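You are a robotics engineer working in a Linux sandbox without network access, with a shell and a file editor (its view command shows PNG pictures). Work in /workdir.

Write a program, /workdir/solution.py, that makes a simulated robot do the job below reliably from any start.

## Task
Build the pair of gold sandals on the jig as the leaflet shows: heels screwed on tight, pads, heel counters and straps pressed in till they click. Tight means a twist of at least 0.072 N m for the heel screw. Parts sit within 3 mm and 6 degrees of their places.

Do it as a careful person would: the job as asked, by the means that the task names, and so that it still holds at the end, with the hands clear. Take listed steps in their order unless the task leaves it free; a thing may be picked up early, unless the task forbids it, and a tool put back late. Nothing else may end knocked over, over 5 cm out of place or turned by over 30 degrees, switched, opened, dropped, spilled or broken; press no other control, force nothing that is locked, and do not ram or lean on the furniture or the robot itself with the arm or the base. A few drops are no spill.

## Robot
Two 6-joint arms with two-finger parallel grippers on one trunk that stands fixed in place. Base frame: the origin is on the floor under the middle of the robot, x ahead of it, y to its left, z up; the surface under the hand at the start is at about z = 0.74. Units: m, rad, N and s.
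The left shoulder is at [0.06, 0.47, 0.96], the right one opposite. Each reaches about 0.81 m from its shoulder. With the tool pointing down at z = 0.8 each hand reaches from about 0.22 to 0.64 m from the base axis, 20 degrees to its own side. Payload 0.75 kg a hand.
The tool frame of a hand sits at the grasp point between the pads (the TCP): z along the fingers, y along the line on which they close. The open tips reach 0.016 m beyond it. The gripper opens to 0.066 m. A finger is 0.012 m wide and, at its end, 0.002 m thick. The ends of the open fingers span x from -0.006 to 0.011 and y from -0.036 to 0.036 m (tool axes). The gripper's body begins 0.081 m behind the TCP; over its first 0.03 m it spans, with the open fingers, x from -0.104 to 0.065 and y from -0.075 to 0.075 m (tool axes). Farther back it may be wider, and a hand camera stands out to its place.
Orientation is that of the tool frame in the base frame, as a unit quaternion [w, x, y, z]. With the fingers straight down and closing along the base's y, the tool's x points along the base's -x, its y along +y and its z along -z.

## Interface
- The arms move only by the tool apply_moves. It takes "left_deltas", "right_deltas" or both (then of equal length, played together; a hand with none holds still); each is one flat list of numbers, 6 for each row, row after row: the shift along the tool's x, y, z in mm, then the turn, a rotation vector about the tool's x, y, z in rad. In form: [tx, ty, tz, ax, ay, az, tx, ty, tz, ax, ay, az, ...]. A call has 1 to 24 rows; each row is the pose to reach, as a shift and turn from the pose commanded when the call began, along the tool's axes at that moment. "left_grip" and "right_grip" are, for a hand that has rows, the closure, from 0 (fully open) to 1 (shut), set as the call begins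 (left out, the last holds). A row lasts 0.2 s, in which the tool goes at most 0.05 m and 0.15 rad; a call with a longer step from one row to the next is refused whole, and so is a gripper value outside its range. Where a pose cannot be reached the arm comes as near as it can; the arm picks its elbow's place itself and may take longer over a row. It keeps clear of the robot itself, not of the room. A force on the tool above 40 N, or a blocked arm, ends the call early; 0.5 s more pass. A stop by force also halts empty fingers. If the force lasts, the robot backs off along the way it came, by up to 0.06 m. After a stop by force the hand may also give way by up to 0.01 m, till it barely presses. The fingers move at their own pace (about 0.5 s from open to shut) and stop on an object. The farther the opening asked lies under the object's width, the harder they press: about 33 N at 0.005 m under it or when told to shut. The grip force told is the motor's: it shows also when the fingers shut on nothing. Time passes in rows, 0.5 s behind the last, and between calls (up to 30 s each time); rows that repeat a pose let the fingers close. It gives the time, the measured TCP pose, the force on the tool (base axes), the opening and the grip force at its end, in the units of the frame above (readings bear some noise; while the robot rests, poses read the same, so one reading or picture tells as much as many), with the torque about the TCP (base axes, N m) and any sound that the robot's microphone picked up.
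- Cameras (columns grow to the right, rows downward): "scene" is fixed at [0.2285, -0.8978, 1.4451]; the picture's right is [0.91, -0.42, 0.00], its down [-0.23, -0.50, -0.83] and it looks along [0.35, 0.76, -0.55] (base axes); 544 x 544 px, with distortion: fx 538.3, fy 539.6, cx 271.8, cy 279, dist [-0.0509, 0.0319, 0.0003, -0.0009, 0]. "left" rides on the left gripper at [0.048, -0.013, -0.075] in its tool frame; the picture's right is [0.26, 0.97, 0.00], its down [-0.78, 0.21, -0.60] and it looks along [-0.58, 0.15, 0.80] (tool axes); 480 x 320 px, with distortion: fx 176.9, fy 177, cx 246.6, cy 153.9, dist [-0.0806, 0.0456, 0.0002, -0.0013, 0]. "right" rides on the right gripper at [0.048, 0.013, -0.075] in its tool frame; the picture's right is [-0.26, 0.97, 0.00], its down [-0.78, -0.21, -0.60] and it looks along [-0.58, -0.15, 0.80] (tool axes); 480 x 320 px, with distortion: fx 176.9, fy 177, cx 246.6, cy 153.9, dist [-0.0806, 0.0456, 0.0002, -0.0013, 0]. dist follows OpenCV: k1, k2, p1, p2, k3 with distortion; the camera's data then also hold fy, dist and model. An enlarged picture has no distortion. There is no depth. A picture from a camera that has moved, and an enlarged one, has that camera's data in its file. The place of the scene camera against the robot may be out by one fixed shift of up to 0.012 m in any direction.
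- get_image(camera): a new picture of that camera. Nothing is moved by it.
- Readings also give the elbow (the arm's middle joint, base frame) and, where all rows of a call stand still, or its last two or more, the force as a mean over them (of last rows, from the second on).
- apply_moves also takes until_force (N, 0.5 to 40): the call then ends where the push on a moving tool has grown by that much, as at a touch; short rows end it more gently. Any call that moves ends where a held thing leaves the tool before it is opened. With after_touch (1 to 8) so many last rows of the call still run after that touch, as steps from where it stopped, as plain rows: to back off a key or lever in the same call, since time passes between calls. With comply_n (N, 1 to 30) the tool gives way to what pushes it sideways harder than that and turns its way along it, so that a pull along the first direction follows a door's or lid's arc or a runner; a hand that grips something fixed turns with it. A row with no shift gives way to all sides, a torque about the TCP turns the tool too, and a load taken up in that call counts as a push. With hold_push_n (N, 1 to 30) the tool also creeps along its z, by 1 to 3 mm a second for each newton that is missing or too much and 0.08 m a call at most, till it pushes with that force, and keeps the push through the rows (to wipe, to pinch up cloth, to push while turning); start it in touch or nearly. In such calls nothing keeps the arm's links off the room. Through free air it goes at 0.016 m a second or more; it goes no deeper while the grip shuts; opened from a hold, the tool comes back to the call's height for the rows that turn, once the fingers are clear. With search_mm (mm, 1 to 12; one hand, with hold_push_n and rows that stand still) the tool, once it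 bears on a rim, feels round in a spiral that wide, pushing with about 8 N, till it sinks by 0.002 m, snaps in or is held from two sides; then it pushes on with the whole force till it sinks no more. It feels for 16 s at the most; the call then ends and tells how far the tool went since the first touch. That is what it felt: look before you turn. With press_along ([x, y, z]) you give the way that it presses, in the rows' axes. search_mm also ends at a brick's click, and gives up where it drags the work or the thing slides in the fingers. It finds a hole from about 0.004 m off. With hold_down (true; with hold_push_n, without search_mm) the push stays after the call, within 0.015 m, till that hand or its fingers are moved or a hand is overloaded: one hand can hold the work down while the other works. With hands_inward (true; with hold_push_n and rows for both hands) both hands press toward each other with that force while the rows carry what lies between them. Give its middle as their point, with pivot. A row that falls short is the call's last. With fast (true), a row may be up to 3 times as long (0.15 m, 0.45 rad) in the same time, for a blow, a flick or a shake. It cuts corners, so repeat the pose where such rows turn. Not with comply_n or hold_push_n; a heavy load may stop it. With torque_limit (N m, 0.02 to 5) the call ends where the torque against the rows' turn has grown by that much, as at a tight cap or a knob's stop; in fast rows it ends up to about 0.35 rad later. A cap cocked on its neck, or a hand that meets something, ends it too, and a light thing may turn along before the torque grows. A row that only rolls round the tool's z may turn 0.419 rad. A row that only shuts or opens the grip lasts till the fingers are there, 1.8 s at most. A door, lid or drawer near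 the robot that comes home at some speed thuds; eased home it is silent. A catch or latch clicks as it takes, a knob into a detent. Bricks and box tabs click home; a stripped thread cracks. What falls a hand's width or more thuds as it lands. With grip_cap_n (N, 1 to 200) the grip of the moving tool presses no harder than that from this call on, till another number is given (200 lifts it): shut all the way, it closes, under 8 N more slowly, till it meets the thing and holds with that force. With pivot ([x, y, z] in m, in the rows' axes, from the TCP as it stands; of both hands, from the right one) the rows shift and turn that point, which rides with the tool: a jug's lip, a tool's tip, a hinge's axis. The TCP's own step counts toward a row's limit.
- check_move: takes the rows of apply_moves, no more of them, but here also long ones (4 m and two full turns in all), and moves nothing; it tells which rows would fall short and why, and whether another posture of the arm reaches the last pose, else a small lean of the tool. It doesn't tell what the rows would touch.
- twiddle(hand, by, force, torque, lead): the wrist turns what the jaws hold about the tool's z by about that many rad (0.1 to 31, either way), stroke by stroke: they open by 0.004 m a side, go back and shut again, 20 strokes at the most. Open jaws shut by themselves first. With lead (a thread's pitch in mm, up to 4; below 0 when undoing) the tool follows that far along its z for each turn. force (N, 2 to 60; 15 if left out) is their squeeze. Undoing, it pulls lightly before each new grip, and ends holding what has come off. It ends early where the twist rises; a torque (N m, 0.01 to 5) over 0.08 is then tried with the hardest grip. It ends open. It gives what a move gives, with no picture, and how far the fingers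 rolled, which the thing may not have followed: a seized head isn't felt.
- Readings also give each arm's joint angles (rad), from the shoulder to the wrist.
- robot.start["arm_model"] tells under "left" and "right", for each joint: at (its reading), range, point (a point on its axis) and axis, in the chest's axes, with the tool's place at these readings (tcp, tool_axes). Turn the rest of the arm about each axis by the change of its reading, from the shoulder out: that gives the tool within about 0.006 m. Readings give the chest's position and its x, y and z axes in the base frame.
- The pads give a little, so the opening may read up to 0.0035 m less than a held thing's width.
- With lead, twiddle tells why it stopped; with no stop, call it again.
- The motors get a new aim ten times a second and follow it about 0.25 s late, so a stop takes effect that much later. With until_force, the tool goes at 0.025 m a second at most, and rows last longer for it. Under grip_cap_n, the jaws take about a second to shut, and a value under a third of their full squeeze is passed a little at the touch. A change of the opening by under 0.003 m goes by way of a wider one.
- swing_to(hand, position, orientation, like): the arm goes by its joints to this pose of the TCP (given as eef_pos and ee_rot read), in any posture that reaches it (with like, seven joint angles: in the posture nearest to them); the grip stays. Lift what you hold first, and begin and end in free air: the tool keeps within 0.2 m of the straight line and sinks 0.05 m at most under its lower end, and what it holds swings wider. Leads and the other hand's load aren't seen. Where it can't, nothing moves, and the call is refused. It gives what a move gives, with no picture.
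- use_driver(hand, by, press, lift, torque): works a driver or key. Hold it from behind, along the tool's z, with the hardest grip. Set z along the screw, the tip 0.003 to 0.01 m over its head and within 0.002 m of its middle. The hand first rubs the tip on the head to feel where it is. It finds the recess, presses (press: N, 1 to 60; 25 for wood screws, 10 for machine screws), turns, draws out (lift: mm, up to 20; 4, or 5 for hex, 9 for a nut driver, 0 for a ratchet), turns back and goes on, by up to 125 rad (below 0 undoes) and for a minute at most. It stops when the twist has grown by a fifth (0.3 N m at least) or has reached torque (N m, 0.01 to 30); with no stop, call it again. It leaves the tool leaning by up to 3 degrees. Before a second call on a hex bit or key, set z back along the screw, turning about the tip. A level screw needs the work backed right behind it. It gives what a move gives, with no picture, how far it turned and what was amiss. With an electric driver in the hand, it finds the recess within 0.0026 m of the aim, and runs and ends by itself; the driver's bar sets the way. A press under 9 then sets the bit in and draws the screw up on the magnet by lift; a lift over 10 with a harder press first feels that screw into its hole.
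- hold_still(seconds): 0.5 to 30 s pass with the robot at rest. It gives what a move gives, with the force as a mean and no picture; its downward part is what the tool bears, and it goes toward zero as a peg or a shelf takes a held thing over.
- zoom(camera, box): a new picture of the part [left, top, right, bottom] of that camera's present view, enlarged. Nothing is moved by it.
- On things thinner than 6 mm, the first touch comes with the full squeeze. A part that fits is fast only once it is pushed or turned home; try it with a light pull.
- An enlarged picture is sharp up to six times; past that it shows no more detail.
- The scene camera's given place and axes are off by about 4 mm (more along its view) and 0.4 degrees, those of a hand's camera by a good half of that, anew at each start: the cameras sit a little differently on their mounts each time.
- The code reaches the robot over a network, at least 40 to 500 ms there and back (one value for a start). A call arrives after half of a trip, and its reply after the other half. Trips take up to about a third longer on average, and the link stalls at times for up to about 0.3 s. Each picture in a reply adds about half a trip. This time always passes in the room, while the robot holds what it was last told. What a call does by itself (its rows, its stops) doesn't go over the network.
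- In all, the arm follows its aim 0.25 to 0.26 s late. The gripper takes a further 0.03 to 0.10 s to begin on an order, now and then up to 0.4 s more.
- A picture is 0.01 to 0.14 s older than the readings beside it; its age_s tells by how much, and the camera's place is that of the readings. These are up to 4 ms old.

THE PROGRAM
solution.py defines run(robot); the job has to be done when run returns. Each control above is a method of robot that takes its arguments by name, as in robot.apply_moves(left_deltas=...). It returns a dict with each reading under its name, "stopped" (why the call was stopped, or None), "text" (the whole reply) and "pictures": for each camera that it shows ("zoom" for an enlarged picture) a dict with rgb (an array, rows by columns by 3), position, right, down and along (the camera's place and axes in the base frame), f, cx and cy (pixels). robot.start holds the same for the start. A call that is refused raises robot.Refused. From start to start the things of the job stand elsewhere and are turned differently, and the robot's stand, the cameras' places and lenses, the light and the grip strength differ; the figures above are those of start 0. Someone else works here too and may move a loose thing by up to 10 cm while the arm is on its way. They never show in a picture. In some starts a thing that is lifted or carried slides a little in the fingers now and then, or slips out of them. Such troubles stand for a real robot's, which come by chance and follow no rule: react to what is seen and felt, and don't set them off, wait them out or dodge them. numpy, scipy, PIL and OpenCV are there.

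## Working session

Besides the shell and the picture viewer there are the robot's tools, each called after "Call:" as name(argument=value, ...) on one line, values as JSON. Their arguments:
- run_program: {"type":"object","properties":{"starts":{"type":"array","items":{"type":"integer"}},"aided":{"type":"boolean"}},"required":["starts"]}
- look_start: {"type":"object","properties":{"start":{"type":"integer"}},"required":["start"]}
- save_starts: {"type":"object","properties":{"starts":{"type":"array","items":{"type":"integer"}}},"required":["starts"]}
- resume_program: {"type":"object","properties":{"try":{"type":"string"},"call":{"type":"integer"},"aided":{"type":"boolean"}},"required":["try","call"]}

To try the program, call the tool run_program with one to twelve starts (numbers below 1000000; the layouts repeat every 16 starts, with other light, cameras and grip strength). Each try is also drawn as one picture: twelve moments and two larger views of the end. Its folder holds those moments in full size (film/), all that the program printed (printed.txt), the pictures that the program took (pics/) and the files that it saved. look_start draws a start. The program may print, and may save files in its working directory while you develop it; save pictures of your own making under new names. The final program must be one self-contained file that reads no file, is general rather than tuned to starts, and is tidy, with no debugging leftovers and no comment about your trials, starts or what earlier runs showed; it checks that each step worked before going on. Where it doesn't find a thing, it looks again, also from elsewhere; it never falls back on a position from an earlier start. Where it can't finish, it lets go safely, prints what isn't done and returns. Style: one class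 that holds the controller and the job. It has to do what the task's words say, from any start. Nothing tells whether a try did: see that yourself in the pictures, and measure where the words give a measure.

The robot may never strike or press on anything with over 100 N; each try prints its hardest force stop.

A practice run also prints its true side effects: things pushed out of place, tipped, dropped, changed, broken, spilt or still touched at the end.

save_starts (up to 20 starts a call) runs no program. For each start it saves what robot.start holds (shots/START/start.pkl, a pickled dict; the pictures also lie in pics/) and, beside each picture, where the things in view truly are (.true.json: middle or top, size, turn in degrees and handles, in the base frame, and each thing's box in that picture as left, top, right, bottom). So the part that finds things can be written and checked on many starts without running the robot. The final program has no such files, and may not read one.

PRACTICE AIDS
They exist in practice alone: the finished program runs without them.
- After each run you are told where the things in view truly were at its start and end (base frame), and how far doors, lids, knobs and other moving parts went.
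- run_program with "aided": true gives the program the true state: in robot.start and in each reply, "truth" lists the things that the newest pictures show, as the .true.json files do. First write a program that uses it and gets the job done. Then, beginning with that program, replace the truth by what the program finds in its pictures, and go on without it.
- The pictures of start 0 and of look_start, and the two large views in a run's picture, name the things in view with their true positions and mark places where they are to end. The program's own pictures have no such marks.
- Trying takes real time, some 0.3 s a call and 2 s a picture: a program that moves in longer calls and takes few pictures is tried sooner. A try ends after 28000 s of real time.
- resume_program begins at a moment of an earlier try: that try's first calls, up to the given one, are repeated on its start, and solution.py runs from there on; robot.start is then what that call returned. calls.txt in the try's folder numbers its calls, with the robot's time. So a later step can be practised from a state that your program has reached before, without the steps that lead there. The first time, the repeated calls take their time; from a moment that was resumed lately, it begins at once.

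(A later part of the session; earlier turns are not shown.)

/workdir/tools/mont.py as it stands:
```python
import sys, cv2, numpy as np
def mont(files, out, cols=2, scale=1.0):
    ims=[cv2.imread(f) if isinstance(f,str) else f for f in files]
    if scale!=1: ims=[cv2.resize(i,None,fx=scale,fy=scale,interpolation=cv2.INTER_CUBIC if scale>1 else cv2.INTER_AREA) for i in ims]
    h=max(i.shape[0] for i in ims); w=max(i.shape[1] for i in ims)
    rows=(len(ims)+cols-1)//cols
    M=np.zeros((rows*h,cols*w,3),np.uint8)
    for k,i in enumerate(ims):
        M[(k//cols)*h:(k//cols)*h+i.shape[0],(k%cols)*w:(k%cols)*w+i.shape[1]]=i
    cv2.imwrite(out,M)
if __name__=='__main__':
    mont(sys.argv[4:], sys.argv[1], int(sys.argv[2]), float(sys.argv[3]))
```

Call:
run_program(starts=[0])

```text
start 0: the program ran to its end; ended at 38 s after 50 calls; force stops 0; side effects: none; picture: runs/003_start0/film.png
truly, at the start (base frame, m): block heel middle [0.626, 0.349, 0.774], turned 47.0 degrees; left sandal sole middle [0.505, 0.12, 0.775], turned -90.0 degrees; block heel middle [0.478, 0.409, 0.765], turned 120.0 degrees; right sandal sole middle [0.505, -0.24, 0.775], turned -90.0 degrees; heel pad middle [0.365, 0.225, 0.761], turned -90.0 degrees; heel counter middle [0.384, 0.288, 0.77], turned 166.0 degrees; wide strap middle [0.571, 0.42, 0.764], turned 160.0 degrees; bow strap middle [0.667, 0.193, 0.753], turned -148.0 degrees; heel pad middle [0.365, -0.345, 0.761], turned -90.0 degrees; heel counter middle [0.326, -0.271, 0.769], turned 138.0 degrees; wide strap middle [0.589, -0.323, 0.773], turned -94.0 degrees; bow strap middle [0.74, -0.474, 0.747], turned 43.0 degrees; sandal kit board middle [0.49, -0.06, 0.767], turned -90.0 degrees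; sandal jig middle [0.505, -0.06, 0.756], turned -90.0 degrees; cross screwdriver middle [0.49, -0.438, 0.764], turned 0.0 degrees
truly, at the end (base frame, m): block heel middle [0.626, 0.349, 0.774], turned 47.0 degrees; left sandal sole middle [0.505, 0.12, 0.775], turned -90.0 degrees; block heel middle [0.478, 0.409, 0.765], turned 120.0 degrees; right sandal sole middle [0.505, -0.24, 0.775], turned -90.0 degrees; heel pad middle [0.365, 0.225, 0.761], turned -90.0 degrees; heel counter middle [0.384, 0.288, 0.77], turned 166.0 degrees; bow strap middle [0.667, 0.193, 0.753], turned -148.0 degrees; heel pad middle [0.365, -0.345, 0.761], turned -90.0 degrees; heel counter middle [0.326, -0.271, 0.769], turned 138.0 degrees; wide strap middle [0.589, -0.323, 0.773], turned -94.0 degrees; bow strap middle [0.74, -0.474, 0.747], turned 43.0 degrees; sandal jig middle [0.505, -0.06, 0.756], turned -90.0 degrees; sandal kit board middle [0.49, -0.06, 0.767], turned -90.0 degrees; cross screwdriver middle [0.49, -0.438, 0.764], turned 0.0 degrees; sandal leaflet middle [0.797, -0.054, 0.873], turned -86.0 degrees
 1.122, 0.641] None []
28.4 28.9 [0.4178, -0.2004, 0.8711] [-0.005, -0.001, 1.0, -0.003] [2.9, 2.4, 2.5] [0.646, 0.443, 0.0, 1.593, 0.002, 1.117, 0.641] None []
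29.0 29.8 [0.4179, -0.2005, 0.8709] [-0.005, -0.001, 1.0, -0.003] [0.5, 0.9, 2.3] [0.646, 0.443, 0.0, 1.593, 0.002, 1.117, 0.641] None []
29.9 30.6 [0.4183, -0.2003, 0.8703] [-0.003, -0.001, 1.0, -0.003] [2.4, 1.9, 2.0] [0.644, 0.443, 0.0, 1.595, 0.002, 1.112, 0.641] None []
30.7 31.5 [0.4182, -0.2004, 0.8701] [-0.004, -0.001, 1.0, -0.003] [0.6, 1.5, 1.5] [0.644, 0.443, 0.0, 1.595, 0.002, 1.112, 0.641] None []
31.9 32.3 [0.4181, -0.2005, 0.87] [-0.004, -0.001, 1.0, -0.003] [-1.5, -0.2, 0.9] [0.644, 0.445, 0.0, 1.595, 0.002, 1.112, 0.641] None []
32.5 33.2 [0.4179, -0.2007, 0.87] [-0.005, -0.001, 1.0, -0.003] [-0.9, -0.4, 0.4] [0.644, 0.445, 0.0, 1.595, 0.002, 1.114, 0.641] None []
33.2 34.0 [0.4175, -0.2011, 0.8697] [-0.006, -0.001, 1.0, -0.004] [-1.8, -0.2, -1.0] [0.644, 0.445, 0.0, 1.595, 0.002, 1.117, 0.641] None []
34.0 34.9 [0.4171, -0.2014, 0.8698] [-0.007, -0.001, 1.0, -0.004] [-2.8, -1.2, -0.8] [0.644, 0.445, 0.0, 1.595, 0.002, 1.119, 0.641] None []
34.7 35.8 [0.4167, -0.2018, 0.87] [-0.009, -0.001, 1.0, -0.006] [-3.3, -1.8, -0.7] [0.644, 0.445, 0.0, 1.595, 0.002, 1.122, 0.641] None []

clock: 37.0
left_eef_pos: [0.3692, 0.1975, 1.0049]
left_ee_rot: [-0.007, -0.001, 1.0, 0.004]
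left_contact_force: [-1.7, 0.3, -0.4]
left_mean force: [-0.07, 0.05, 0.15]
left_moment: [0.03, -0.05, 0.02]
left_finger_gap: 0.0661
left_finger_force: 0.0
left_joint angles: [0.721, 0.199, 0.0, 1.499, 0.003, 1.461, 0.721]
left_elbow: [0.1467, 0.3909, 1.2409]
right_eef_pos: [0.416, -0.2022, 0.8707]
right_ee_rot: [-0.01, -0.001, 1.0, -0.007]
right_contact_force: [-4.8, -3.5, -0.6]
right_mean force: [-4.23, -2.46, -1.3]
right_moment: [0.13, -0.12, -0.03]
right_finger_gap: 0.0
right_finger_force: 25.8
right_joint angles: [0.644, 0.445, 0.0, 1.593, 0.002, 1.131, 0.641]
right_elbow: [0.2086, -0.3604, 1.2033]
right joints allow a turn about the tool's z of: [2.269, -3.665]
chest position: [-0.0001, 0.0, 0.96]
chest axes: [[1.0, 0.0, 0.0], [0.0, 1.0, 0.0], [0.0, 0.0, 1.0]]
{'stopped': None, 'text': 'right hand would fall short: row 1 (row 1: the arm is stretched; short by 0.231 m and 0.0 rad; no clear posture reaches the last pose from here)', 'right hand would fall short': 'row 1 (row 1: the arm is stretched; short by 0.231 m and 0.0 rad; no clear posture reaches the last pose from here)', 'pictures': {}}
41.55760359764099
```

```bash
cd /workdir; cat runs/003_start0/printed.txt | grep -v '^left_\|^chest'; ls runs/003_start0/pics | grep png | tr '\n' ' '
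```

```text
/workdir/runs/003_start0 2
mm 0.03141975402832031
loop 0.09333252906799316
clock: 1.1
right_eef_pos: [0.3327, -0.1227, 0.9565]
right_ee_rot: [0.001, 0.001, 1.0, -0.001]
right_contact_force: [1.1, 1.6, 2.4]
right_moment: [-0.13, 0.07, 0.02]
right_finger_gap: 0.066
right_finger_force: 0.0
right_joint angles: [0.906, 0.316, 0.0, 1.491, -0.002, 1.335, 0.908]
right_elbow: [0.1504, -0.3519, 1.2244]
right joints allow a turn about the tool's z of: [2.094, -3.84]
dict_keys(['stopped', 'text', 'clock', 'left_eef_pos', 'left_ee_rot', 'left_contact_force', 'left_moment', 'left_finger_gap', 'left_finger_force', 'left_joint angles', 'left_elbow', 'right_eef_pos', 'right_ee_rot', 'right_contact_force', 'right_moment', 'right_finger_gap', 'right_finger_force', 'right_joint angles', 'right_elbow', "right joints allow a turn about the tool's z of", 'chest position', 'chest axes', 'pictures'])
1.0 1.1 [0.3327, -0.1227, 0.9565] [0.001, 0.001, 1.0, -0.001] [1.1, 1.6, 2.4] [0.906, 0.316, 0.0, 1.491, -0.002, 1.335, 0.908] None []
clock: 2.2
right_eef_pos: [0.4182, -0.1987, 0.879]
right_ee_rot: [-0.003, -0.001, 1.0, -0.001]
right_contact_force: [2.1, 0.7, 2.1]
right_moment: [-0.07, 0.16, -0.03]
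right_finger_gap: 0.066
right_finger_force: 0.0
right_joint angles: [0.648, 0.431, 0.0, 1.583, 0.002, 1.133, 0.644]
right_elbow: [0.2044, -0.3629, 1.207]
1.9 2.2 [0.4182, -0.1987, 0.879] [-0.003, -0.001, 1.0, -0.001] [2.1, 0.7, 2.1] [0.648, 0.431, 0.0, 1.583, 0.002, 1.133, 0.644] None []
2.9 3.9 [0.4186, -0.1994, 0.8778] [-0.003, -0.001, 1.0, -0.002] [0.4, 0.4, 2.3] [0.646, 0.435, 0.0, 1.585, 0.002, 1.131, 0.642] None []
taken dict_keys(['stopped', 'text', 'taken', 'pictures']) 3.922321319580078
0.97 times; it has an f, cx and cy of its own (320, 480, 3) 170.8 243.8 153.9 [ 0.3705 -0.1865  0.9524] 4.5588390827178955
0.97 times; it has an f, cx and cy of its own (320, 480, 3) 170.8 246.0 153.9 [ 0.3705 -0.1865  0.9524] 5.13553786277771
1.95 times; it has an f, cx and cy of its own (320, 480, 3) 344.7 253.0 147.6 [ 0.3705 -0.1866  0.9523] 5.734357118606567
1.93 times; it has an f, cx and cy of its own (320, 480, 3) 341.4 252.4 147.7 [ 0.3705 -0.1866  0.9523] 6.364880800247192
7.0 5.7 [0.4179, -0.2, 0.8766] [-0.004, -0.001, 1.0, -0.003] [1.9, 2.1, 2.1] [0.646, 0.435, 0.0, 1.587, 0.002, 1.131, 0.642] None []
8.0 6.6 [0.417, -0.2009, 0.875] [-0.005, -0.001, 1.0, -0.004] [3.3, 2.6, 1.9] [0.646, 0.435, 0.0, 1.593, 0.002, 1.127, 0.642] None []
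8.6 7.5 [0.4161, -0.2012, 0.8741] [-0.006, -0.001, 1.0, -0.004] [2.8, 2.1, 2.1] [0.646, 0.435, 0.0, 1.595, 0.002, 1.126, 0.642] None []
9.2 8.3 [0.4156, -0.2013, 0.8735] [-0.007, -0.001, 1.0, -0.004] [4.1, 2.1, 2.2] [0.646, 0.435, 0.0, 1.599, 0.002, 1.126, 0.644] None []
9.7 9.2 [0.4146, -0.2013, 0.8728] [-0.008, -0.001, 1.0, -0.005] [3.4, 2.4, 0.9] [0.648, 0.435, 0.0, 1.6, 0.002, 1.126, 0.644] None []
10.2 10.0 [0.4132, -0.2018, 0.8714] [-0.009, -0.001, 1.0, -0.005] [4.4, 3.0, 1.9] [0.649, 0.435, 0.0, 1.606, 0.002, 1.122, 0.646] None []
10.8 10.9 [0.413, -0.2019, 0.8712] [-0.009, -0.001, 1.0, -0.006] [2.8, 2.3, 1.3] [0.649, 0.435, 0.0, 1.607, 0.002, 1.121, 0.646] None []
12.0 11.7 [0.413, -0.2019, 0.8711] [-0.009, -0.001, 1.0, -0.006] [0.9, 0.3, 0.8] [0.649, 0.435, 0.0, 1.607, 0.002, 1.121, 0.646] None []
12.7 12.6 [0.413, -0.2019, 0.8712] [-0.009, -0.001, 1.0, -0.006] [-0.8, -0.9, 0.3] [0.649, 0.435, 0.0, 1.607, 0.002, 1.121, 0.646] None []
13.5 13.4 [0.4133, -0.2021, 0.8712] [-0.009, -0.001, 1.0, -0.006] [-4.8, -2.8, -1.4] [0.648, 0.435, 0.0, 1.607, 0.002, 1.121, 0.644] None []
14.3 14.3 [0.4137, -0.2022, 0.8714] [-0.009, -0.001, 1.0, -0.005] [-5.2, -3.8, -1.5] [0.648, 0.435, 0.0, 1.606, 0.002, 1.122, 0.644] None []
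15.0 15.2 [0.4151, -0.2024, 0.8725] [-0.008, -0.001, 1.0, -0.005] [-5.5, -3.5, -1.1] [0.646, 0.435, 0.0, 1.602, 0.002, 1.124, 0.641] None []

15.9 16.0 [0.4158, -0.202, 0.8731] [-0.007, -0.001, 1.0, -0.004] [-6.3, -4.5, -0.8] [0.644, 0.435, 0.0, 1.599, 0.002, 1.124, 0.641] None []
17.5 17.0 [0.4165, -0.2013, 0.8736] [-0.006, -0.001, 1.0, -0.003] [-7.2, -4.2, 0.5] [0.644, 0.436, 0.0, 1.595, 0.002, 1.126, 0.641] None []
18.1 17.8 [0.417, -0.2009, 0.8741] [-0.006, -0.001, 1.0, -0.004] [-6.1, -5.7, -1.3] [0.646, 0.438, 0.0, 1.592, 0.002, 1.127, 0.642] None []
18.7 18.7 [0.4174, -0.1999, 0.8741] [-0.006, -0.001, 1.0, -0.003] [-6.4, -4.8, -1.0] [0.648, 0.44, 0.0, 1.587, 0.002, 1.127, 0.644] None []
19.4 19.6 [0.4172, -0.1987, 0.8741] [-0.005, -0.001, 1.0, -0.003] [-5.5, -5.2, -0.8] [0.649, 0.442, 0.0, 1.587, 0.002, 1.129, 0.646] None []
20.1 20.4 [0.4176, -0.1983, 0.8741] [-0.005, -0.001, 1.0, -0.003] [-6.4, -5.5, -0.5] [0.649, 0.442, 0.0, 1.583, 0.002, 1.129, 0.646] None []
20.8 21.2 [0.4177, -0.1982, 0.8742] [-0.005, -0.001, 1.0, -0.003] [-5.1, -4.1, -0.7] [0.649, 0.443, 0.0, 1.583, 0.002, 1.131, 0.646] None []
22.0 22.1 [0.418, -0.1978, 0.8743] [-0.005, -0.001, 1.0, -0.003] [-2.0, -3.0, 0.9] [0.649, 0.443, 0.0, 1.581, 0.002, 1.131, 0.646] None []
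22.7 22.9 [0.418, -0.1978, 0.8743] [-0.005, -0.001, 1.0, -0.003] [-2.0, -1.6, 0.2] [0.649, 0.443, 0.0, 1.581, 0.002, 1.131, 0.646] None []
23.3 23.8 [0.418, -0.1979, 0.8742] [-0.005, -0.001, 1.0, -0.003] [0.6, 0.4, 0.9] [0.649, 0.443, 0.0, 1.581, 0.002, 1.131, 0.646] None []
24.1 24.7 [0.418, -0.198, 0.8741] [-0.005, -0.001, 1.0, -0.003] [1.1, 0.4, 0.8] [0.649, 0.443, 0.0, 1.581, 0.002, 1.131, 0.646] None []
24.9 25.5 [0.4184, -0.1992, 0.8739] [-0.006, -0.002, 1.0, -0.003] [2.2, 2.1, 0.7] [0.646, 0.443, 0.0, 1.583, 0.002, 1.131, 0.642] None []

25.6 26.4 [0.4181, -0.1999, 0.8731] [-0.006, -0.002, 1.0, -0.004] [3.1, 2.1, 2.2] [0.646, 0.443, 0.0, 1.587, 0.002, 1.127, 0.641] None []
27.0 27.2 [0.4183, -0.1998, 0.873] [-0.006, -0.001, 1.0, -0.003] [3.8, 1.8, 2.4] [0.646, 0.443, 0.0, 1.587, 0.002, 1.126, 0.641] None []
27.8 28.1 [0.4189, -0.1996, 0.8726] [-0.004, -0.001, 1.0, -0.003] [1.8, 1.6, 2.0] [0.646, 0.443, 0.0, 1.587, 0.002, 1.122, 0.641] None []
28.4 28.9 [0.4178, -0.2004, 0.8711] [-0.005, -0.001, 1.0, -0.003] [2.9, 2.4, 2.5] [0.646, 0.443, 0.0, 1.593, 0.002, 1.117, 0.641] None []
29.0 29.8 [0.4179, -0.2005, 0.8709] [-0.005, -0.001, 1.0, -0.003] [0.5, 0.9, 2.3] [0.646, 0.443, 0.0, 1.593, 0.002, 1.117, 0.641] None []
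29.9 30.6 [0.4183, -0.2003, 0.8703] [-0.003, -0.001, 1.0, -0.003] [2.4, 1.9, 2.0] [0.644, 0.443, 0.0, 1.595, 0.002, 1.112, 0.641] None []
30.7 31.5 [0.4182, -0.2004, 0.8701] [-0.004, -0.001, 1.0, -0.003] [0.6, 1.5, 1.5] [0.644, 0.443, 0.0, 1.595, 0.002, 1.112, 0.641] None []
31.9 32.3 [0.4181, -0.2005, 0.87] [-0.004, -0.001, 1.0, -0.003] [-1.5, -0.2, 0.9] [0.644, 0.445, 0.0, 1.595, 0.002, 1.112, 0.641] None []
32.5 33.2 [0.4179, -0.2007, 0.87] [-0.005, -0.001, 1.0, -0.003] [-0.9, -0.4, 0.4] [0.644, 0.445, 0.0, 1.595, 0.002, 1.114, 0.641] None []
33.2 34.0 [0.4175, -0.2011, 0.8697] [-0.006, -0.001, 1.0, -0.004] [-1.8, -0.2, -1.0] [0.644, 0.445, 0.0, 1.595, 0.002, 1.117, 0.641] None []
34.0 34.9 [0.4171, -0.2014, 0.8698] [-0.007, -0.001, 1.0, -0.004] [-2.8, -1.2, -0.8] [0.644, 0.445, 0.0, 1.595, 0.002, 1.119, 0.641] None []
34.7 35.8 [0.4167, -0.2018, 0.87] [-0.009, -0.001, 1.0, -0.006] [-3.3, -1.8, -0.7] [0.644, 0.445, 0.0, 1.595, 0.002, 1.122, 0.641] None []

clock: 37.0
right_eef_pos: [0.416, -0.2022, 0.8707]
right_ee_rot: [-0.01, -0.001, 1.0, -0.007]
right_contact_force: [-4.8, -3.5, -0.6]
right_mean force: [-4.23, -2.46, -1.3]
right_moment: [0.13, -0.12, -0.03]
right_finger_gap: 0.0
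right_finger_force: 25.8
right_joint angles: [0.644, 0.445, 0.0, 1.593, 0.002, 1.131, 0.641]
right_elbow: [0.2086, -0.3604, 1.2033]
right joints allow a turn about the tool's z of: [2.269, -3.665]
{'stopped': None, 'text': 'right hand would fall short: row 1 (row 1: the arm is stretched; short by 0.231 m and 0.0 rad; no clear posture reaches the last pose from here)', 'right hand would fall short': 'row 1 (row 1: the arm is stretched; short by 0.231 m and 0.0 rad; no clear posture reaches the last pose from here)', 'pictures': {}}
41.55760359764099
000_left.png 000_right.png 000_scene.png 004_right.png 005_zoom.png 006_zoom.png 007_zoom.png 008_zoom.png 053_zoom.png 054_zoom.png 056_zoom.png 057_zoom.png 
```

```bash
cd /workdir && P=runs/003_start0/pics; python3 tools/mont.py tmp/a.png 3 1 $P/004_right.png $P/00[57]_zoom.png $P/05[3467]_zoom.png
```

```text
(no output)
```

View /workdir/tmp/a.png

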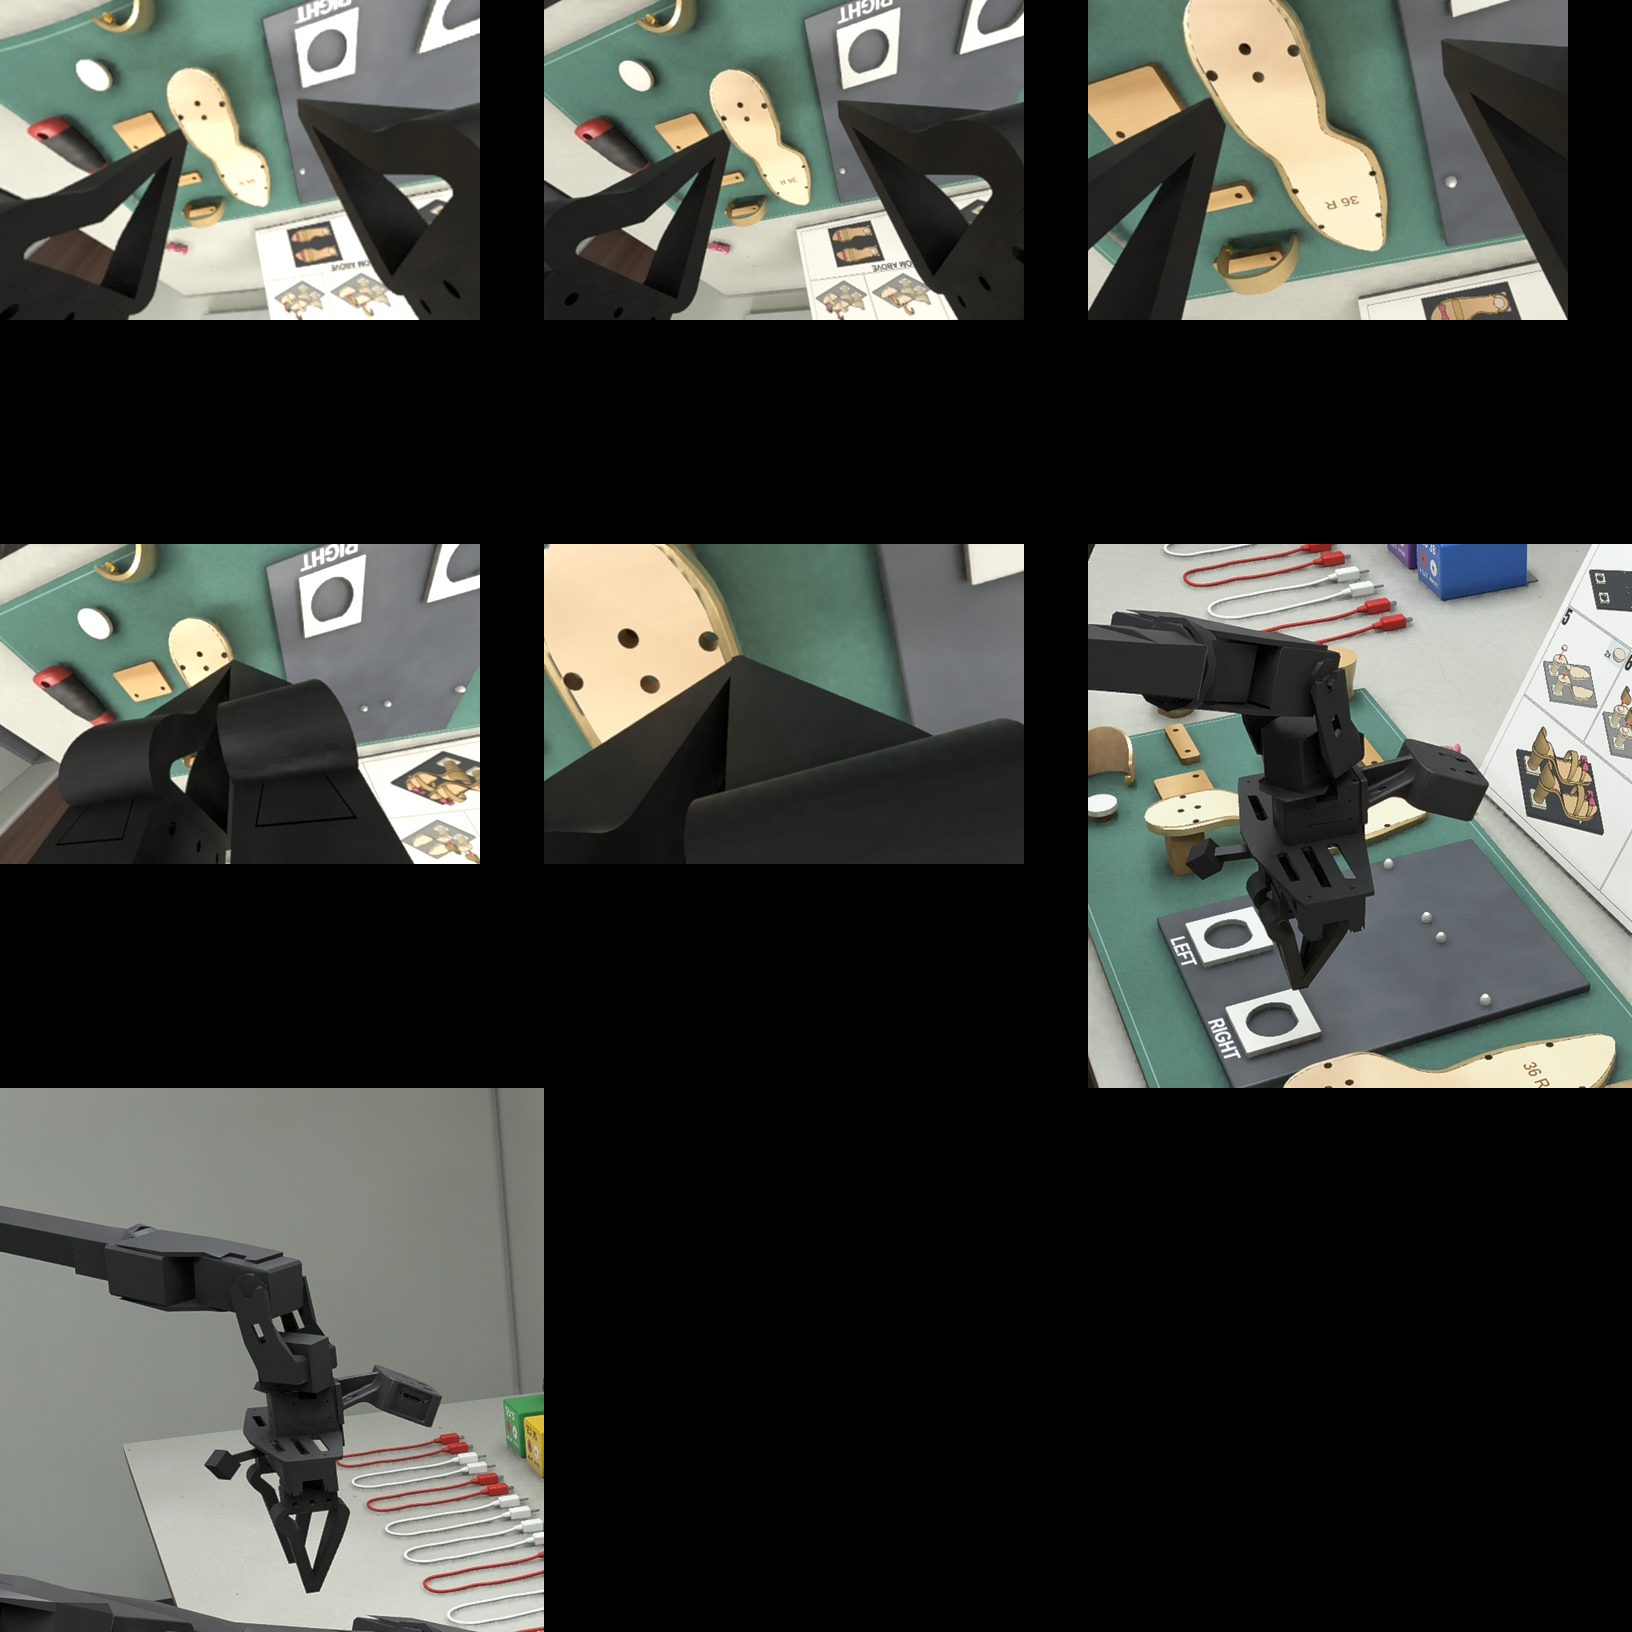

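```bash
mkdir -p /workdir/src /workdir/exp && cd /workdir && cat > src/a_geom.py <<'EOF'
import itertools
import math

import cv2
import numpy as np
from scipy import ndimage
from scipy.interpolate import CubicSpline, PchipInterpolator
from scipy.spatial import ConvexHull, cKDTree
from scipy.spatial.transform import Rotation

MM = 1e-3
DEG = math.pi / 180
EX, EY, EZ = np.eye(3)
HANDS = ("left", "right")
OTHER = {"left": "right", "right": "left"}
SIDE = {"left": 1.0, "right": -1.0}


# ---------------------------------------------------------------- poses

def unit(v):
    v = np.asarray(v, float)
    return v / (np.linalg.norm(v, axis=-1, keepdims=True) + 1e-12)


def rot(vector):
    return cv2.Rodrigues(np.asarray(vector, float))[0]


def rotvec(matrix):
    return Rotation.from_matrix(matrix[:3, :3]).as_rotvec()


def pose(position=(0, 0, 0), turn=None):
    """A 4x4 pose from a position and a rotation matrix or vector."""
    out = np.eye(4)
    out[:3, 3] = position
    if turn is not None:
        turn = np.asarray(turn, float)
        out[:3, :3] = turn if turn.ndim == 2 else rot(turn)
    return out


def inv(frame):
    return pose(-frame[:3, :3].T @ frame[:3, 3], frame[:3, :3].T)


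def apply(frame, points):
    return np.asarray(points, float) @ frame[:3, :3].T + frame[:3, 3]


def shifted(frame, shift):
    return pose(frame[:3, 3] + shift, frame[:3, :3])


def nudged(frame, step):
    """The frame shifted and turned about its own origin, both in world axes."""
    return pose(frame[:3, 3] + step[:3], rot(step[3:]) @ frame[:3, :3])


def offset(frame, origin):
    """The step for nudged() that takes origin to frame."""
    return np.r_[frame[:3, 3] - origin[:3, 3], rotvec(frame[:3, :3] @ origin[:3, :3].T)]


def apart(a, b):
    step = offset(a, b)
    return np.linalg.norm(step[:3]), np.linalg.norm(step[3:])


def skew(v):
    return np.array([[0, -v[2], v[1]], [v[2], 0, -v[0]], [-v[1], v[0], 0]])


def wrap(angle):
    return (angle + math.pi) % (2 * math.pi) - math.pi
EOF
cat > exp/kin0.py <<'EOF'
import sys; sys.path.insert(0,'/workdir/src')
from a_geom import *
L1=math.hypot(.3,.06); A1=math.atan2(.06,.3); L2=.3; L3=.1997
R0=np.array([[0,0,1],[0,1,0],[-1,0,0.]])
def chain(h,q):
    s=-SIDE[h]; p=np.array([.06,.47*SIDE[h],.96]); ax=[];pt=[]
    R=rot(EZ*s*q[0]); ax.append(EZ*s); pt.append(p)
    ax.append(R[:,1]); pt.append(p); R=R@rot(EY*q[1]); p=p+R@[.06,0,.3]
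    ax.append(R[:,1]); pt.append(p); R=R@rot(EY*(q[2]-math.pi/2)); p=p+R[:,0]*L2
    ax.append(R[:,0]*s); pt.append(p); R=R@rot(EX*s*q[3])
    ax.append(R[:,1]); pt.append(p); R=R@rot(EY*q[4])
    ax.append(R[:,0]*s); pt.append(p); R=R@rot(EX*s*q[5])
    return pose(p+R[:,0]*L3,R@R0),np.array(ax),np.array(pt)
def fk(h,q): return chain(h,q)[0]
def jac(h,q):
    T,ax,pt=chain(h,q); return np.vstack([np.cross(ax,T[:3,3]-pt).T,ax.T])
def ik(h,T):
    s=-SIDE[h]; w=T[:3,3]-T[:3,2]*L3-[.06,.47*SIDE[h],.96]
    a=math.atan2(w[1],w[0]); r=math.hypot(w[0],w[1]); d=math.hypot(r,w[2])
    if d>L1+L2: return None
    b=math.acos((L1*L1+d*d-L2*L2)/(2*L1*d)); c=math.acos((L2*L2+d*d-L1*L1)/(2*L2*d)); e=math.atan2(w[2],r)
    q1=math.pi/2-(e+b)-A1; pitch=c-e; q2=pitch-q1+math.pi/2
    M=(rot(EZ*a)@rot(EY*pitch)).T@T[:3,:3]@R0.T
    q4=math.acos(np.clip(M[0,0],-1,1)); q3=math.atan2(M[1,0],-M[2,0]); q5=math.atan2(M[0,1],M[0,2])
    return np.array([a*s,q1,q2,q3*s,q4,q5*s])
def quat(T):
    x,y,z,w=Rotation.from_matrix(T[:3,:3]).as_quat(); return [float(v) for v in (w,x,y,z)]
def read(r,h):
    w,x,y,z=r[h+'_ee_rot']; return pose(r[h+'_eef_pos'],Rotation.from_quat([x,y,z,w]).as_matrix())
def joints(r,h): return np.delete(r[h+'_joint angles'],2)
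DOWN=np.diag([-1.,1,-1])
def row(cmd,T):
    D=inv(cmd)@T; return list(map(float,np.r_[D[:3,3]*1000,rotvec(D)]))
EOF
cat > solution.py <<'EOF'
import sys; sys.path.insert(0,'/workdir/exp')
from kin0 import *
import pickle,time
def run(robot):
    t0=time.time(); print('T0',t0)
    rng=np.random.default_rng(int(robot.start['left_eef_pos'][0]*1e4))
    log=[]
    for P,tilt in [((.40,.25,.92),(0,0,0)),((.55,.2,.93),(0.2,-.5,0.3)),((.33,.42,.90),(0,0.1,-.6))]:
        cmd={}
        for h in HANDS:
            s=SIDE[h]
            cmd[h]=pose((P[0],P[1]*s,P[2]),rot(np.array(tilt)*[-s,1,-s])@DOWN)
            r=robot.swing_to(hand=h,position=list(cmd[h][:3,3]),orientation=quat(cmd[h]))
        log.append(('swing',dict(cmd),r))
        q0={h:ik(h,cmd[h]) for h in HANDS}
        for k in range(22):
            kw={}
            if k%7 in(5,6):
                r=robot.hold_still(seconds=1.5); log.append(('hold',dict(cmd),r)); continue
            for h in HANDS:
                if k<12: q=q0[h]+rng.uniform(-1,1,6)*np.array([.03,.025,.025,.05,.04,.05])
                else: q=ik(h,cmd[h])+rng.uniform(-1,1,6)*np.array([.01,.01,.01,.02,.015,.02])
                T=fk(h,q); a=np.array(row(cmd[h],T)); kw[h+'_deltas']=list(np.r_[a/2,a,a,a]); cmd[h]=T
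            r=robot.apply_moves(**kw); log.append(('move',dict(cmd),r))
    pickle.dump(log,open('log.pkl','wb'))
    print('T1',time.time()-t0)
EOF
```

```text
(no output)
```

Call:
run_program(starts=[1,2,3,4])

```text
start 1: the program ran to its end; ended at 113 s after 72 calls; force stops 0; side effects: none; picture: runs/004_start1/film.png
truly, at the start (base frame, m): block heel middle [0.718, 0.352, 0.765], turned -102.0 degrees; left sandal sole middle [0.455, 0.17, 0.775], turned -90.0 degrees; block heel middle [0.685, 0.257, 0.765], turned -169.0 degrees; right sandal sole middle [0.455, -0.19, 0.775], turned -90.0 degrees; heel pad middle [0.315, 0.275, 0.761], turned -90.0 degrees; heel counter middle [0.565, 0.297, 0.774], turned -74.0 degrees; wide strap middle [0.323, 0.336, 0.773], turned 129.0 degrees; bow strap middle [0.284, 0.167, 0.756], turned -65.0 degrees; heel screw middle [0.275, 0.043, 0.758], turned -159.0 degrees; heel pad middle [0.315, -0.295, 0.761], turned -90.0 degrees; heel counter middle [0.416, -0.273, 0.774], turned -114.0 degrees; wide strap middle [0.48, -0.295, 0.775], turned -90.0 degrees; bow strap middle [0.536, -0.327, 0.77], turned -168.0 degrees; sandal jig middle [0.455, -0.01, 0.756], turned -90.0 degrees; sandal kit board middle [0.44, -0.01, 0.767], turned -90.0 degrees; cross screwdriver middle [0.44, -0.388, 0.764], turned 0.0 degrees
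truly, at the end (base frame, m): block heel middle [0.718, 0.352, 0.765], turned -102.0 degrees; left sandal sole middle [0.455, 0.17, 0.775], turned -90.0 degrees; block heel middle [0.685, 0.257, 0.765], turned -169.0 degrees; right sandal sole middle [0.455, -0.19, 0.775], turned -90.0 degrees; heel pad middle [0.315, 0.275, 0.761], turned -90.0 degrees; heel counter middle [0.565, 0.297, 0.774], turned -74.0 degrees; wide strap middle [0.323, 0.336, 0.773], turned 129.0 degrees; bow strap middle [0.284, 0.167, 0.756], turned -65.0 degrees; heel screw middle [0.275, 0.043, 0.758], turned -159.0 degrees; heel pad middle [0.315, -0.295, 0.761], turned -90.0 degrees; heel counter middle [0.416, -0.273, 0.774], turned -114.0 degrees; wide strap middle [0.48, -0.295, 0.775], turned -90.0 degrees; bow strap middle [0.536, -0.327, 0.77], turned -168.0 degrees; cross screwdriver middle [0.44, -0.388, 0.764], turned 0.0 degrees; red heater lead middle [0.59, 0.57, 0.743]; white probe lead middle [0.59, 0.669, 0.743]
T0 1797953803.9136806
T1 84.81736516952515

start 2: the program ran to its end; ended at 114 s after 72 calls; force stops 0; side effects: none; picture: runs/004_start2/film.png
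truly, at the start (base frame, m): block heel middle [0.519, 0.273, 0.774], turned 74.0 degrees; left sandal sole middle [0.455, 0.12, 0.775], turned -90.0 degrees; block heel middle [0.675, 0.286, 0.765], turned 104.0 degrees; right sandal sole middle [0.455, -0.24, 0.775], turned -90.0 degrees; heel screw middle [0.381, 0.46, 0.749], turned 172.0 degrees; heel pad middle [0.315, 0.225, 0.761], turned -90.0 degrees; heel counter middle [0.443, 0.275, 0.77], turned -120.0 degrees; wide strap middle [0.6, 0.401, 0.764], turned -121.0 degrees; bow strap middle [0.402, 0.372, 0.758], turned 65.0 degrees; heel screw middle [0.607, 0.208, 0.758], turned -5.0 degrees; heel pad middle [0.315, -0.345, 0.761], turned -90.0 degrees; heel counter middle [0.678, -0.392, 0.76], turned 83.0 degrees; wide strap middle [0.424, -0.34, 0.773], turned 106.0 degrees; bow strap middle [0.56, -0.324, 0.769], turned -15.0 degrees; sandal jig middle [0.455, -0.06, 0.756], turned -90.0 degrees; sandal kit board middle [0.44, -0.06, 0.767], turned -90.0 degrees
truly, at the end (base frame, m): block heel middle [0.519, 0.273, 0.774], turned 74.0 degrees; left sandal sole middle [0.455, 0.12, 0.775], turned -90.0 degrees; block heel middle [0.675, 0.286, 0.765], turned 104.0 degrees; right sandal sole middle [0.455, -0.24, 0.775], turned -90.0 degrees; heel pad middle [0.315, 0.225, 0.761], turned -90.0 degrees; heel counter middle [0.443, 0.275, 0.77], turned -120.0 degrees; wide strap middle [0.6, 0.401, 0.764], turned -121.0 degrees; bow strap middle [0.402, 0.372, 0.758], turned 65.0 degrees; heel screw middle [0.607, 0.208, 0.758], turned -5.0 degrees; heel pad middle [0.315, -0.345, 0.761], turned -90.0 degrees; heel counter middle [0.678, -0.392, 0.76], turned 83.0 degrees; wide strap middle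 [0.424, -0.34, 0.773], turned 106.0 degrees; bow strap middle [0.56, -0.324, 0.769], turned -15.0 degrees; cross screwdriver middle [0.44, -0.438, 0.764], turned 0.0 degrees; red heater lead middle [0.59, 0.52, 0.743]; white probe lead middle [0.59, 0.619, 0.743]
T0 1797953803.7068417
T1 85.68205571174622

start 3: the program ran to its end; ended at 112 s after 72 calls; force stops 0; side effects: none; picture: runs/004_start3/film.png
truly, at the start (base frame, m): block heel middle [0.638, 0.436, 0.765], turned 118.0 degrees; left sandal sole middle [0.505, 0.12, 0.775], turned -90.0 degrees; block heel middle [0.557, 0.451, 0.765], turned -5.0 degrees; right sandal sole middle [0.505, -0.24, 0.775], turned -90.0 degrees; heel screw middle [0.523, 0.402, 0.749], turned 12.0 degrees; heel pad middle [0.365, 0.225, 0.761], turned -90.0 degrees; heel counter middle [0.393, 0.298, 0.77], turned -127.0 degrees; wide strap middle [0.61, 0.198, 0.773], turned 159.0 degrees; bow strap middle [0.319, 0.159, 0.755], turned 141.0 degrees; heel screw middle [0.571, 0.358, 0.758], turned -36.0 degrees; heel pad middle [0.365, -0.345, 0.761], turned -90.0 degrees; heel counter middle [0.333, -0.254, 0.77], turned -169.0 degrees; wide strap middle [0.702, -0.372, 0.764], turned 139.0 degrees; bow strap middle [0.625, -0.322, 0.769], turned 92.0 degrees; sandal kit board middle [0.49, -0.06, 0.767], turned -90.0 degrees; sandal jig middle [0.505, -0.06, 0.756], turned -90.0 degrees
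truly, at the end (base frame, m): block heel middle [0.638, 0.436, 0.765], turned 118.0 degrees; left sandal sole middle [0.505, 0.12, 0.775], turned -90.0 degrees; block heel middle [0.557, 0.451, 0.765], turned -5.0 degrees; right sandal sole middle [0.505, -0.24, 0.775], turned -90.0 degrees; heel screw middle [0.523, 0.402, 0.749], turned 12.0 degrees; heel pad middle [0.365, 0.225, 0.761], turned -90.0 degrees; heel counter middle [0.393, 0.298, 0.77], turned -127.0 degrees; wide strap middle [0.61, 0.198, 0.773], turned 159.0 degrees; bow strap middle [0.319, 0.159, 0.755], turned 141.0 degrees; heel screw middle [0.571, 0.358, 0.758], turned -36.0 degrees; heel pad middle [0.365, -0.345, 0.761], turned -90.0 degrees; heel counter middle [0.333, -0.254, 0.77], turned -169.0 degrees; wide strap middle [0.702, -0.372, 0.764], turned 139.0 degrees; bow strap middle [0.625, -0.322, 0.769], turned 92.0 degrees; cross screwdriver middle [0.49, -0.438, 0.764], turned 0.0 degrees; red heater lead middle [0.64, 0.52, 0.743]
T0 1797953802.467409
T1 84.08258485794067

start 4: the program ran to its end; ended at 124 s after 72 calls; force stops 0; side effects: none; picture: runs/004_start4/film.png
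truly, at the start (base frame, m): block heel middle [0.509, 0.355, 0.765], turned -74.0 degrees; left sandal sole middle [0.455, 0.07, 0.775], turned -90.0 degrees; block heel middle [0.523, 0.173, 0.774], turned -39.0 degrees; right sandal sole middle [0.455, -0.29, 0.775], turned -90.0 degrees; heel screw middle [0.296, 0.021, 0.758], turned -4.0 degrees; heel pad middle [0.315, 0.175, 0.761], turned -90.0 degrees; heel counter middle [0.33, 0.337, 0.764], turned 120.0 degrees; wide strap middle [0.661, 0.195, 0.764], turned -150.0 degrees; bow strap middle [0.289, 0.117, 0.769], turned -107.0 degrees; heel pad middle [0.315, -0.395, 0.761], turned -90.0 degrees; heel counter middle [0.385, -0.416, 0.775], turned 123.0 degrees; wide strap middle [0.599, -0.472, 0.773], turned -91.0 degrees; bow strap middle [0.521, -0.418, 0.769], turned -96.0 degrees; sandal jig middle [0.455, -0.11, 0.756], turned -90.0 degrees; sandal kit board middle [0.44, -0.11, 0.767], turned -90.0 degrees; cross screwdriver middle [0.44, -0.488, 0.764], turned 0.0 degrees
truly, at the end (base frame, m): block heel middle [0.509, 0.355, 0.765], turned -74.0 degrees; left sandal sole middle [0.455, 0.07, 0.775], turned -90.0 degrees; block heel middle [0.523, 0.173, 0.774], turned -39.0 degrees; right sandal sole middle [0.455, -0.29, 0.775], turned -90.0 degrees; heel screw middle [0.296, 0.021, 0.758], turned -4.0 degrees; heel pad middle [0.315, 0.175, 0.761], turned -90.0 degrees; heel counter middle [0.33, 0.337, 0.764], turned 120.0 degrees; wide strap middle [0.661, 0.195, 0.764], turned -150.0 degrees; bow strap middle [0.289, 0.117, 0.769], turned -107.0 degrees; heel pad middle [0.315, -0.395, 0.761], turned -90.0 degrees; heel counter middle [0.385, -0.416, 0.775], turned 123.0 degrees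; wide strap middle [0.599, -0.472, 0.773], turned -91.0 degrees; bow strap middle [0.521, -0.418, 0.769], turned -96.0 degrees; cross screwdriver middle [0.44, -0.488, 0.764], turned 0.0 degrees; red heater lead middle [0.59, 0.47, 0.743]; white probe lead middle [0.59, 0.57, 0.743]
T0 1797953802.471475
T1 91.33050513267517
```

```bash
cd /workdir; ls runs; ps aux | head -20
```

```text
002_start0
003_start0
004_start1
004_start2
004_start3
004_start4
USER       PID %CPU %MEM    VSZ   RSS TTY      STAT START   TIME COMMAND
root         1  0.3  0.3  66040 13352 ?        S<Ll 15:26   0:02 /process_api --firecracker-init --addr 0.0.0.0:2024 --max-ws-buffer-size 32768 --block-local-connections --log-vsock-port 5002 --control-vsock-port 5001 --listen-vsock-port 2024 --tcp-readiness-only --auth-required
root         2  0.0  0.0      0     0 ?        S    15:26   0:00 [kthreadd]
root         3  0.0  0.0      0     0 ?        S    15:26   0:00 [pool_workqueue_release]
root         4  0.0  0.0      0     0 ?        I<   15:26   0:00 [kworker/R-rcu_gp]
root         5  0.0  0.0      0     0 ?        I<   15:26   0:00 [kworker/R-sync_wq]
root         6  0.0  0.0      0     0 ?        I<   15:26   0:00 [kworker/R-kvfree_rcu_reclaim]
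root         7  0.0  0.0      0     0 ?        I<   15:26   0:00 [kworker/R-slub_flushwq]
root         8  0.0  0.0      0     0 ?        I<   15:26   0:00 [kworker/R-netns]
root        10  0.0  0.0      0     0 ?        I<   15:26   0:00 [kworker/0:0H-kblockd]
root        12  0.0  0.0      0     0 ?        I    15:26   0:00 [kworker/u8:0-ext4-rsv-conversion]
root        13  0.0  0.0      0     0 ?        I<   15:26   0:00 [kworker/R-mm_percpu_wq]
root        14  0.0  0.0      0     0 ?        S    15:26   0:00 [ksoftirqd/0]
root        15  0.0  0.0      0     0 ?        I    15:26   0:00 [rcu_preempt]
root        16  0.0  0.0      0     0 ?        S    15:26   0:00 [rcu_exp_par_gp_kthread_worker/0]
root        17  0.0  0.0      0     0 ?        S    15:26   0:00 [rcu_exp_gp_kthread_worker]
root        18  0.0  0.0      0     0 ?        S    15:26   0:00 [migration/0]
root        19  0.0  0.0      0     0 ?        I<   15:26   0:00 [kworker/R-vmap_drain]
root        20  0.0  0.0      0     0 ?        I<   15:26   0:00 [kworker/R-vmap_drain_helpers]
root        21  0.0  0.0      0     0 ?        S    15:26   0:00 [cpuhp/0]
```

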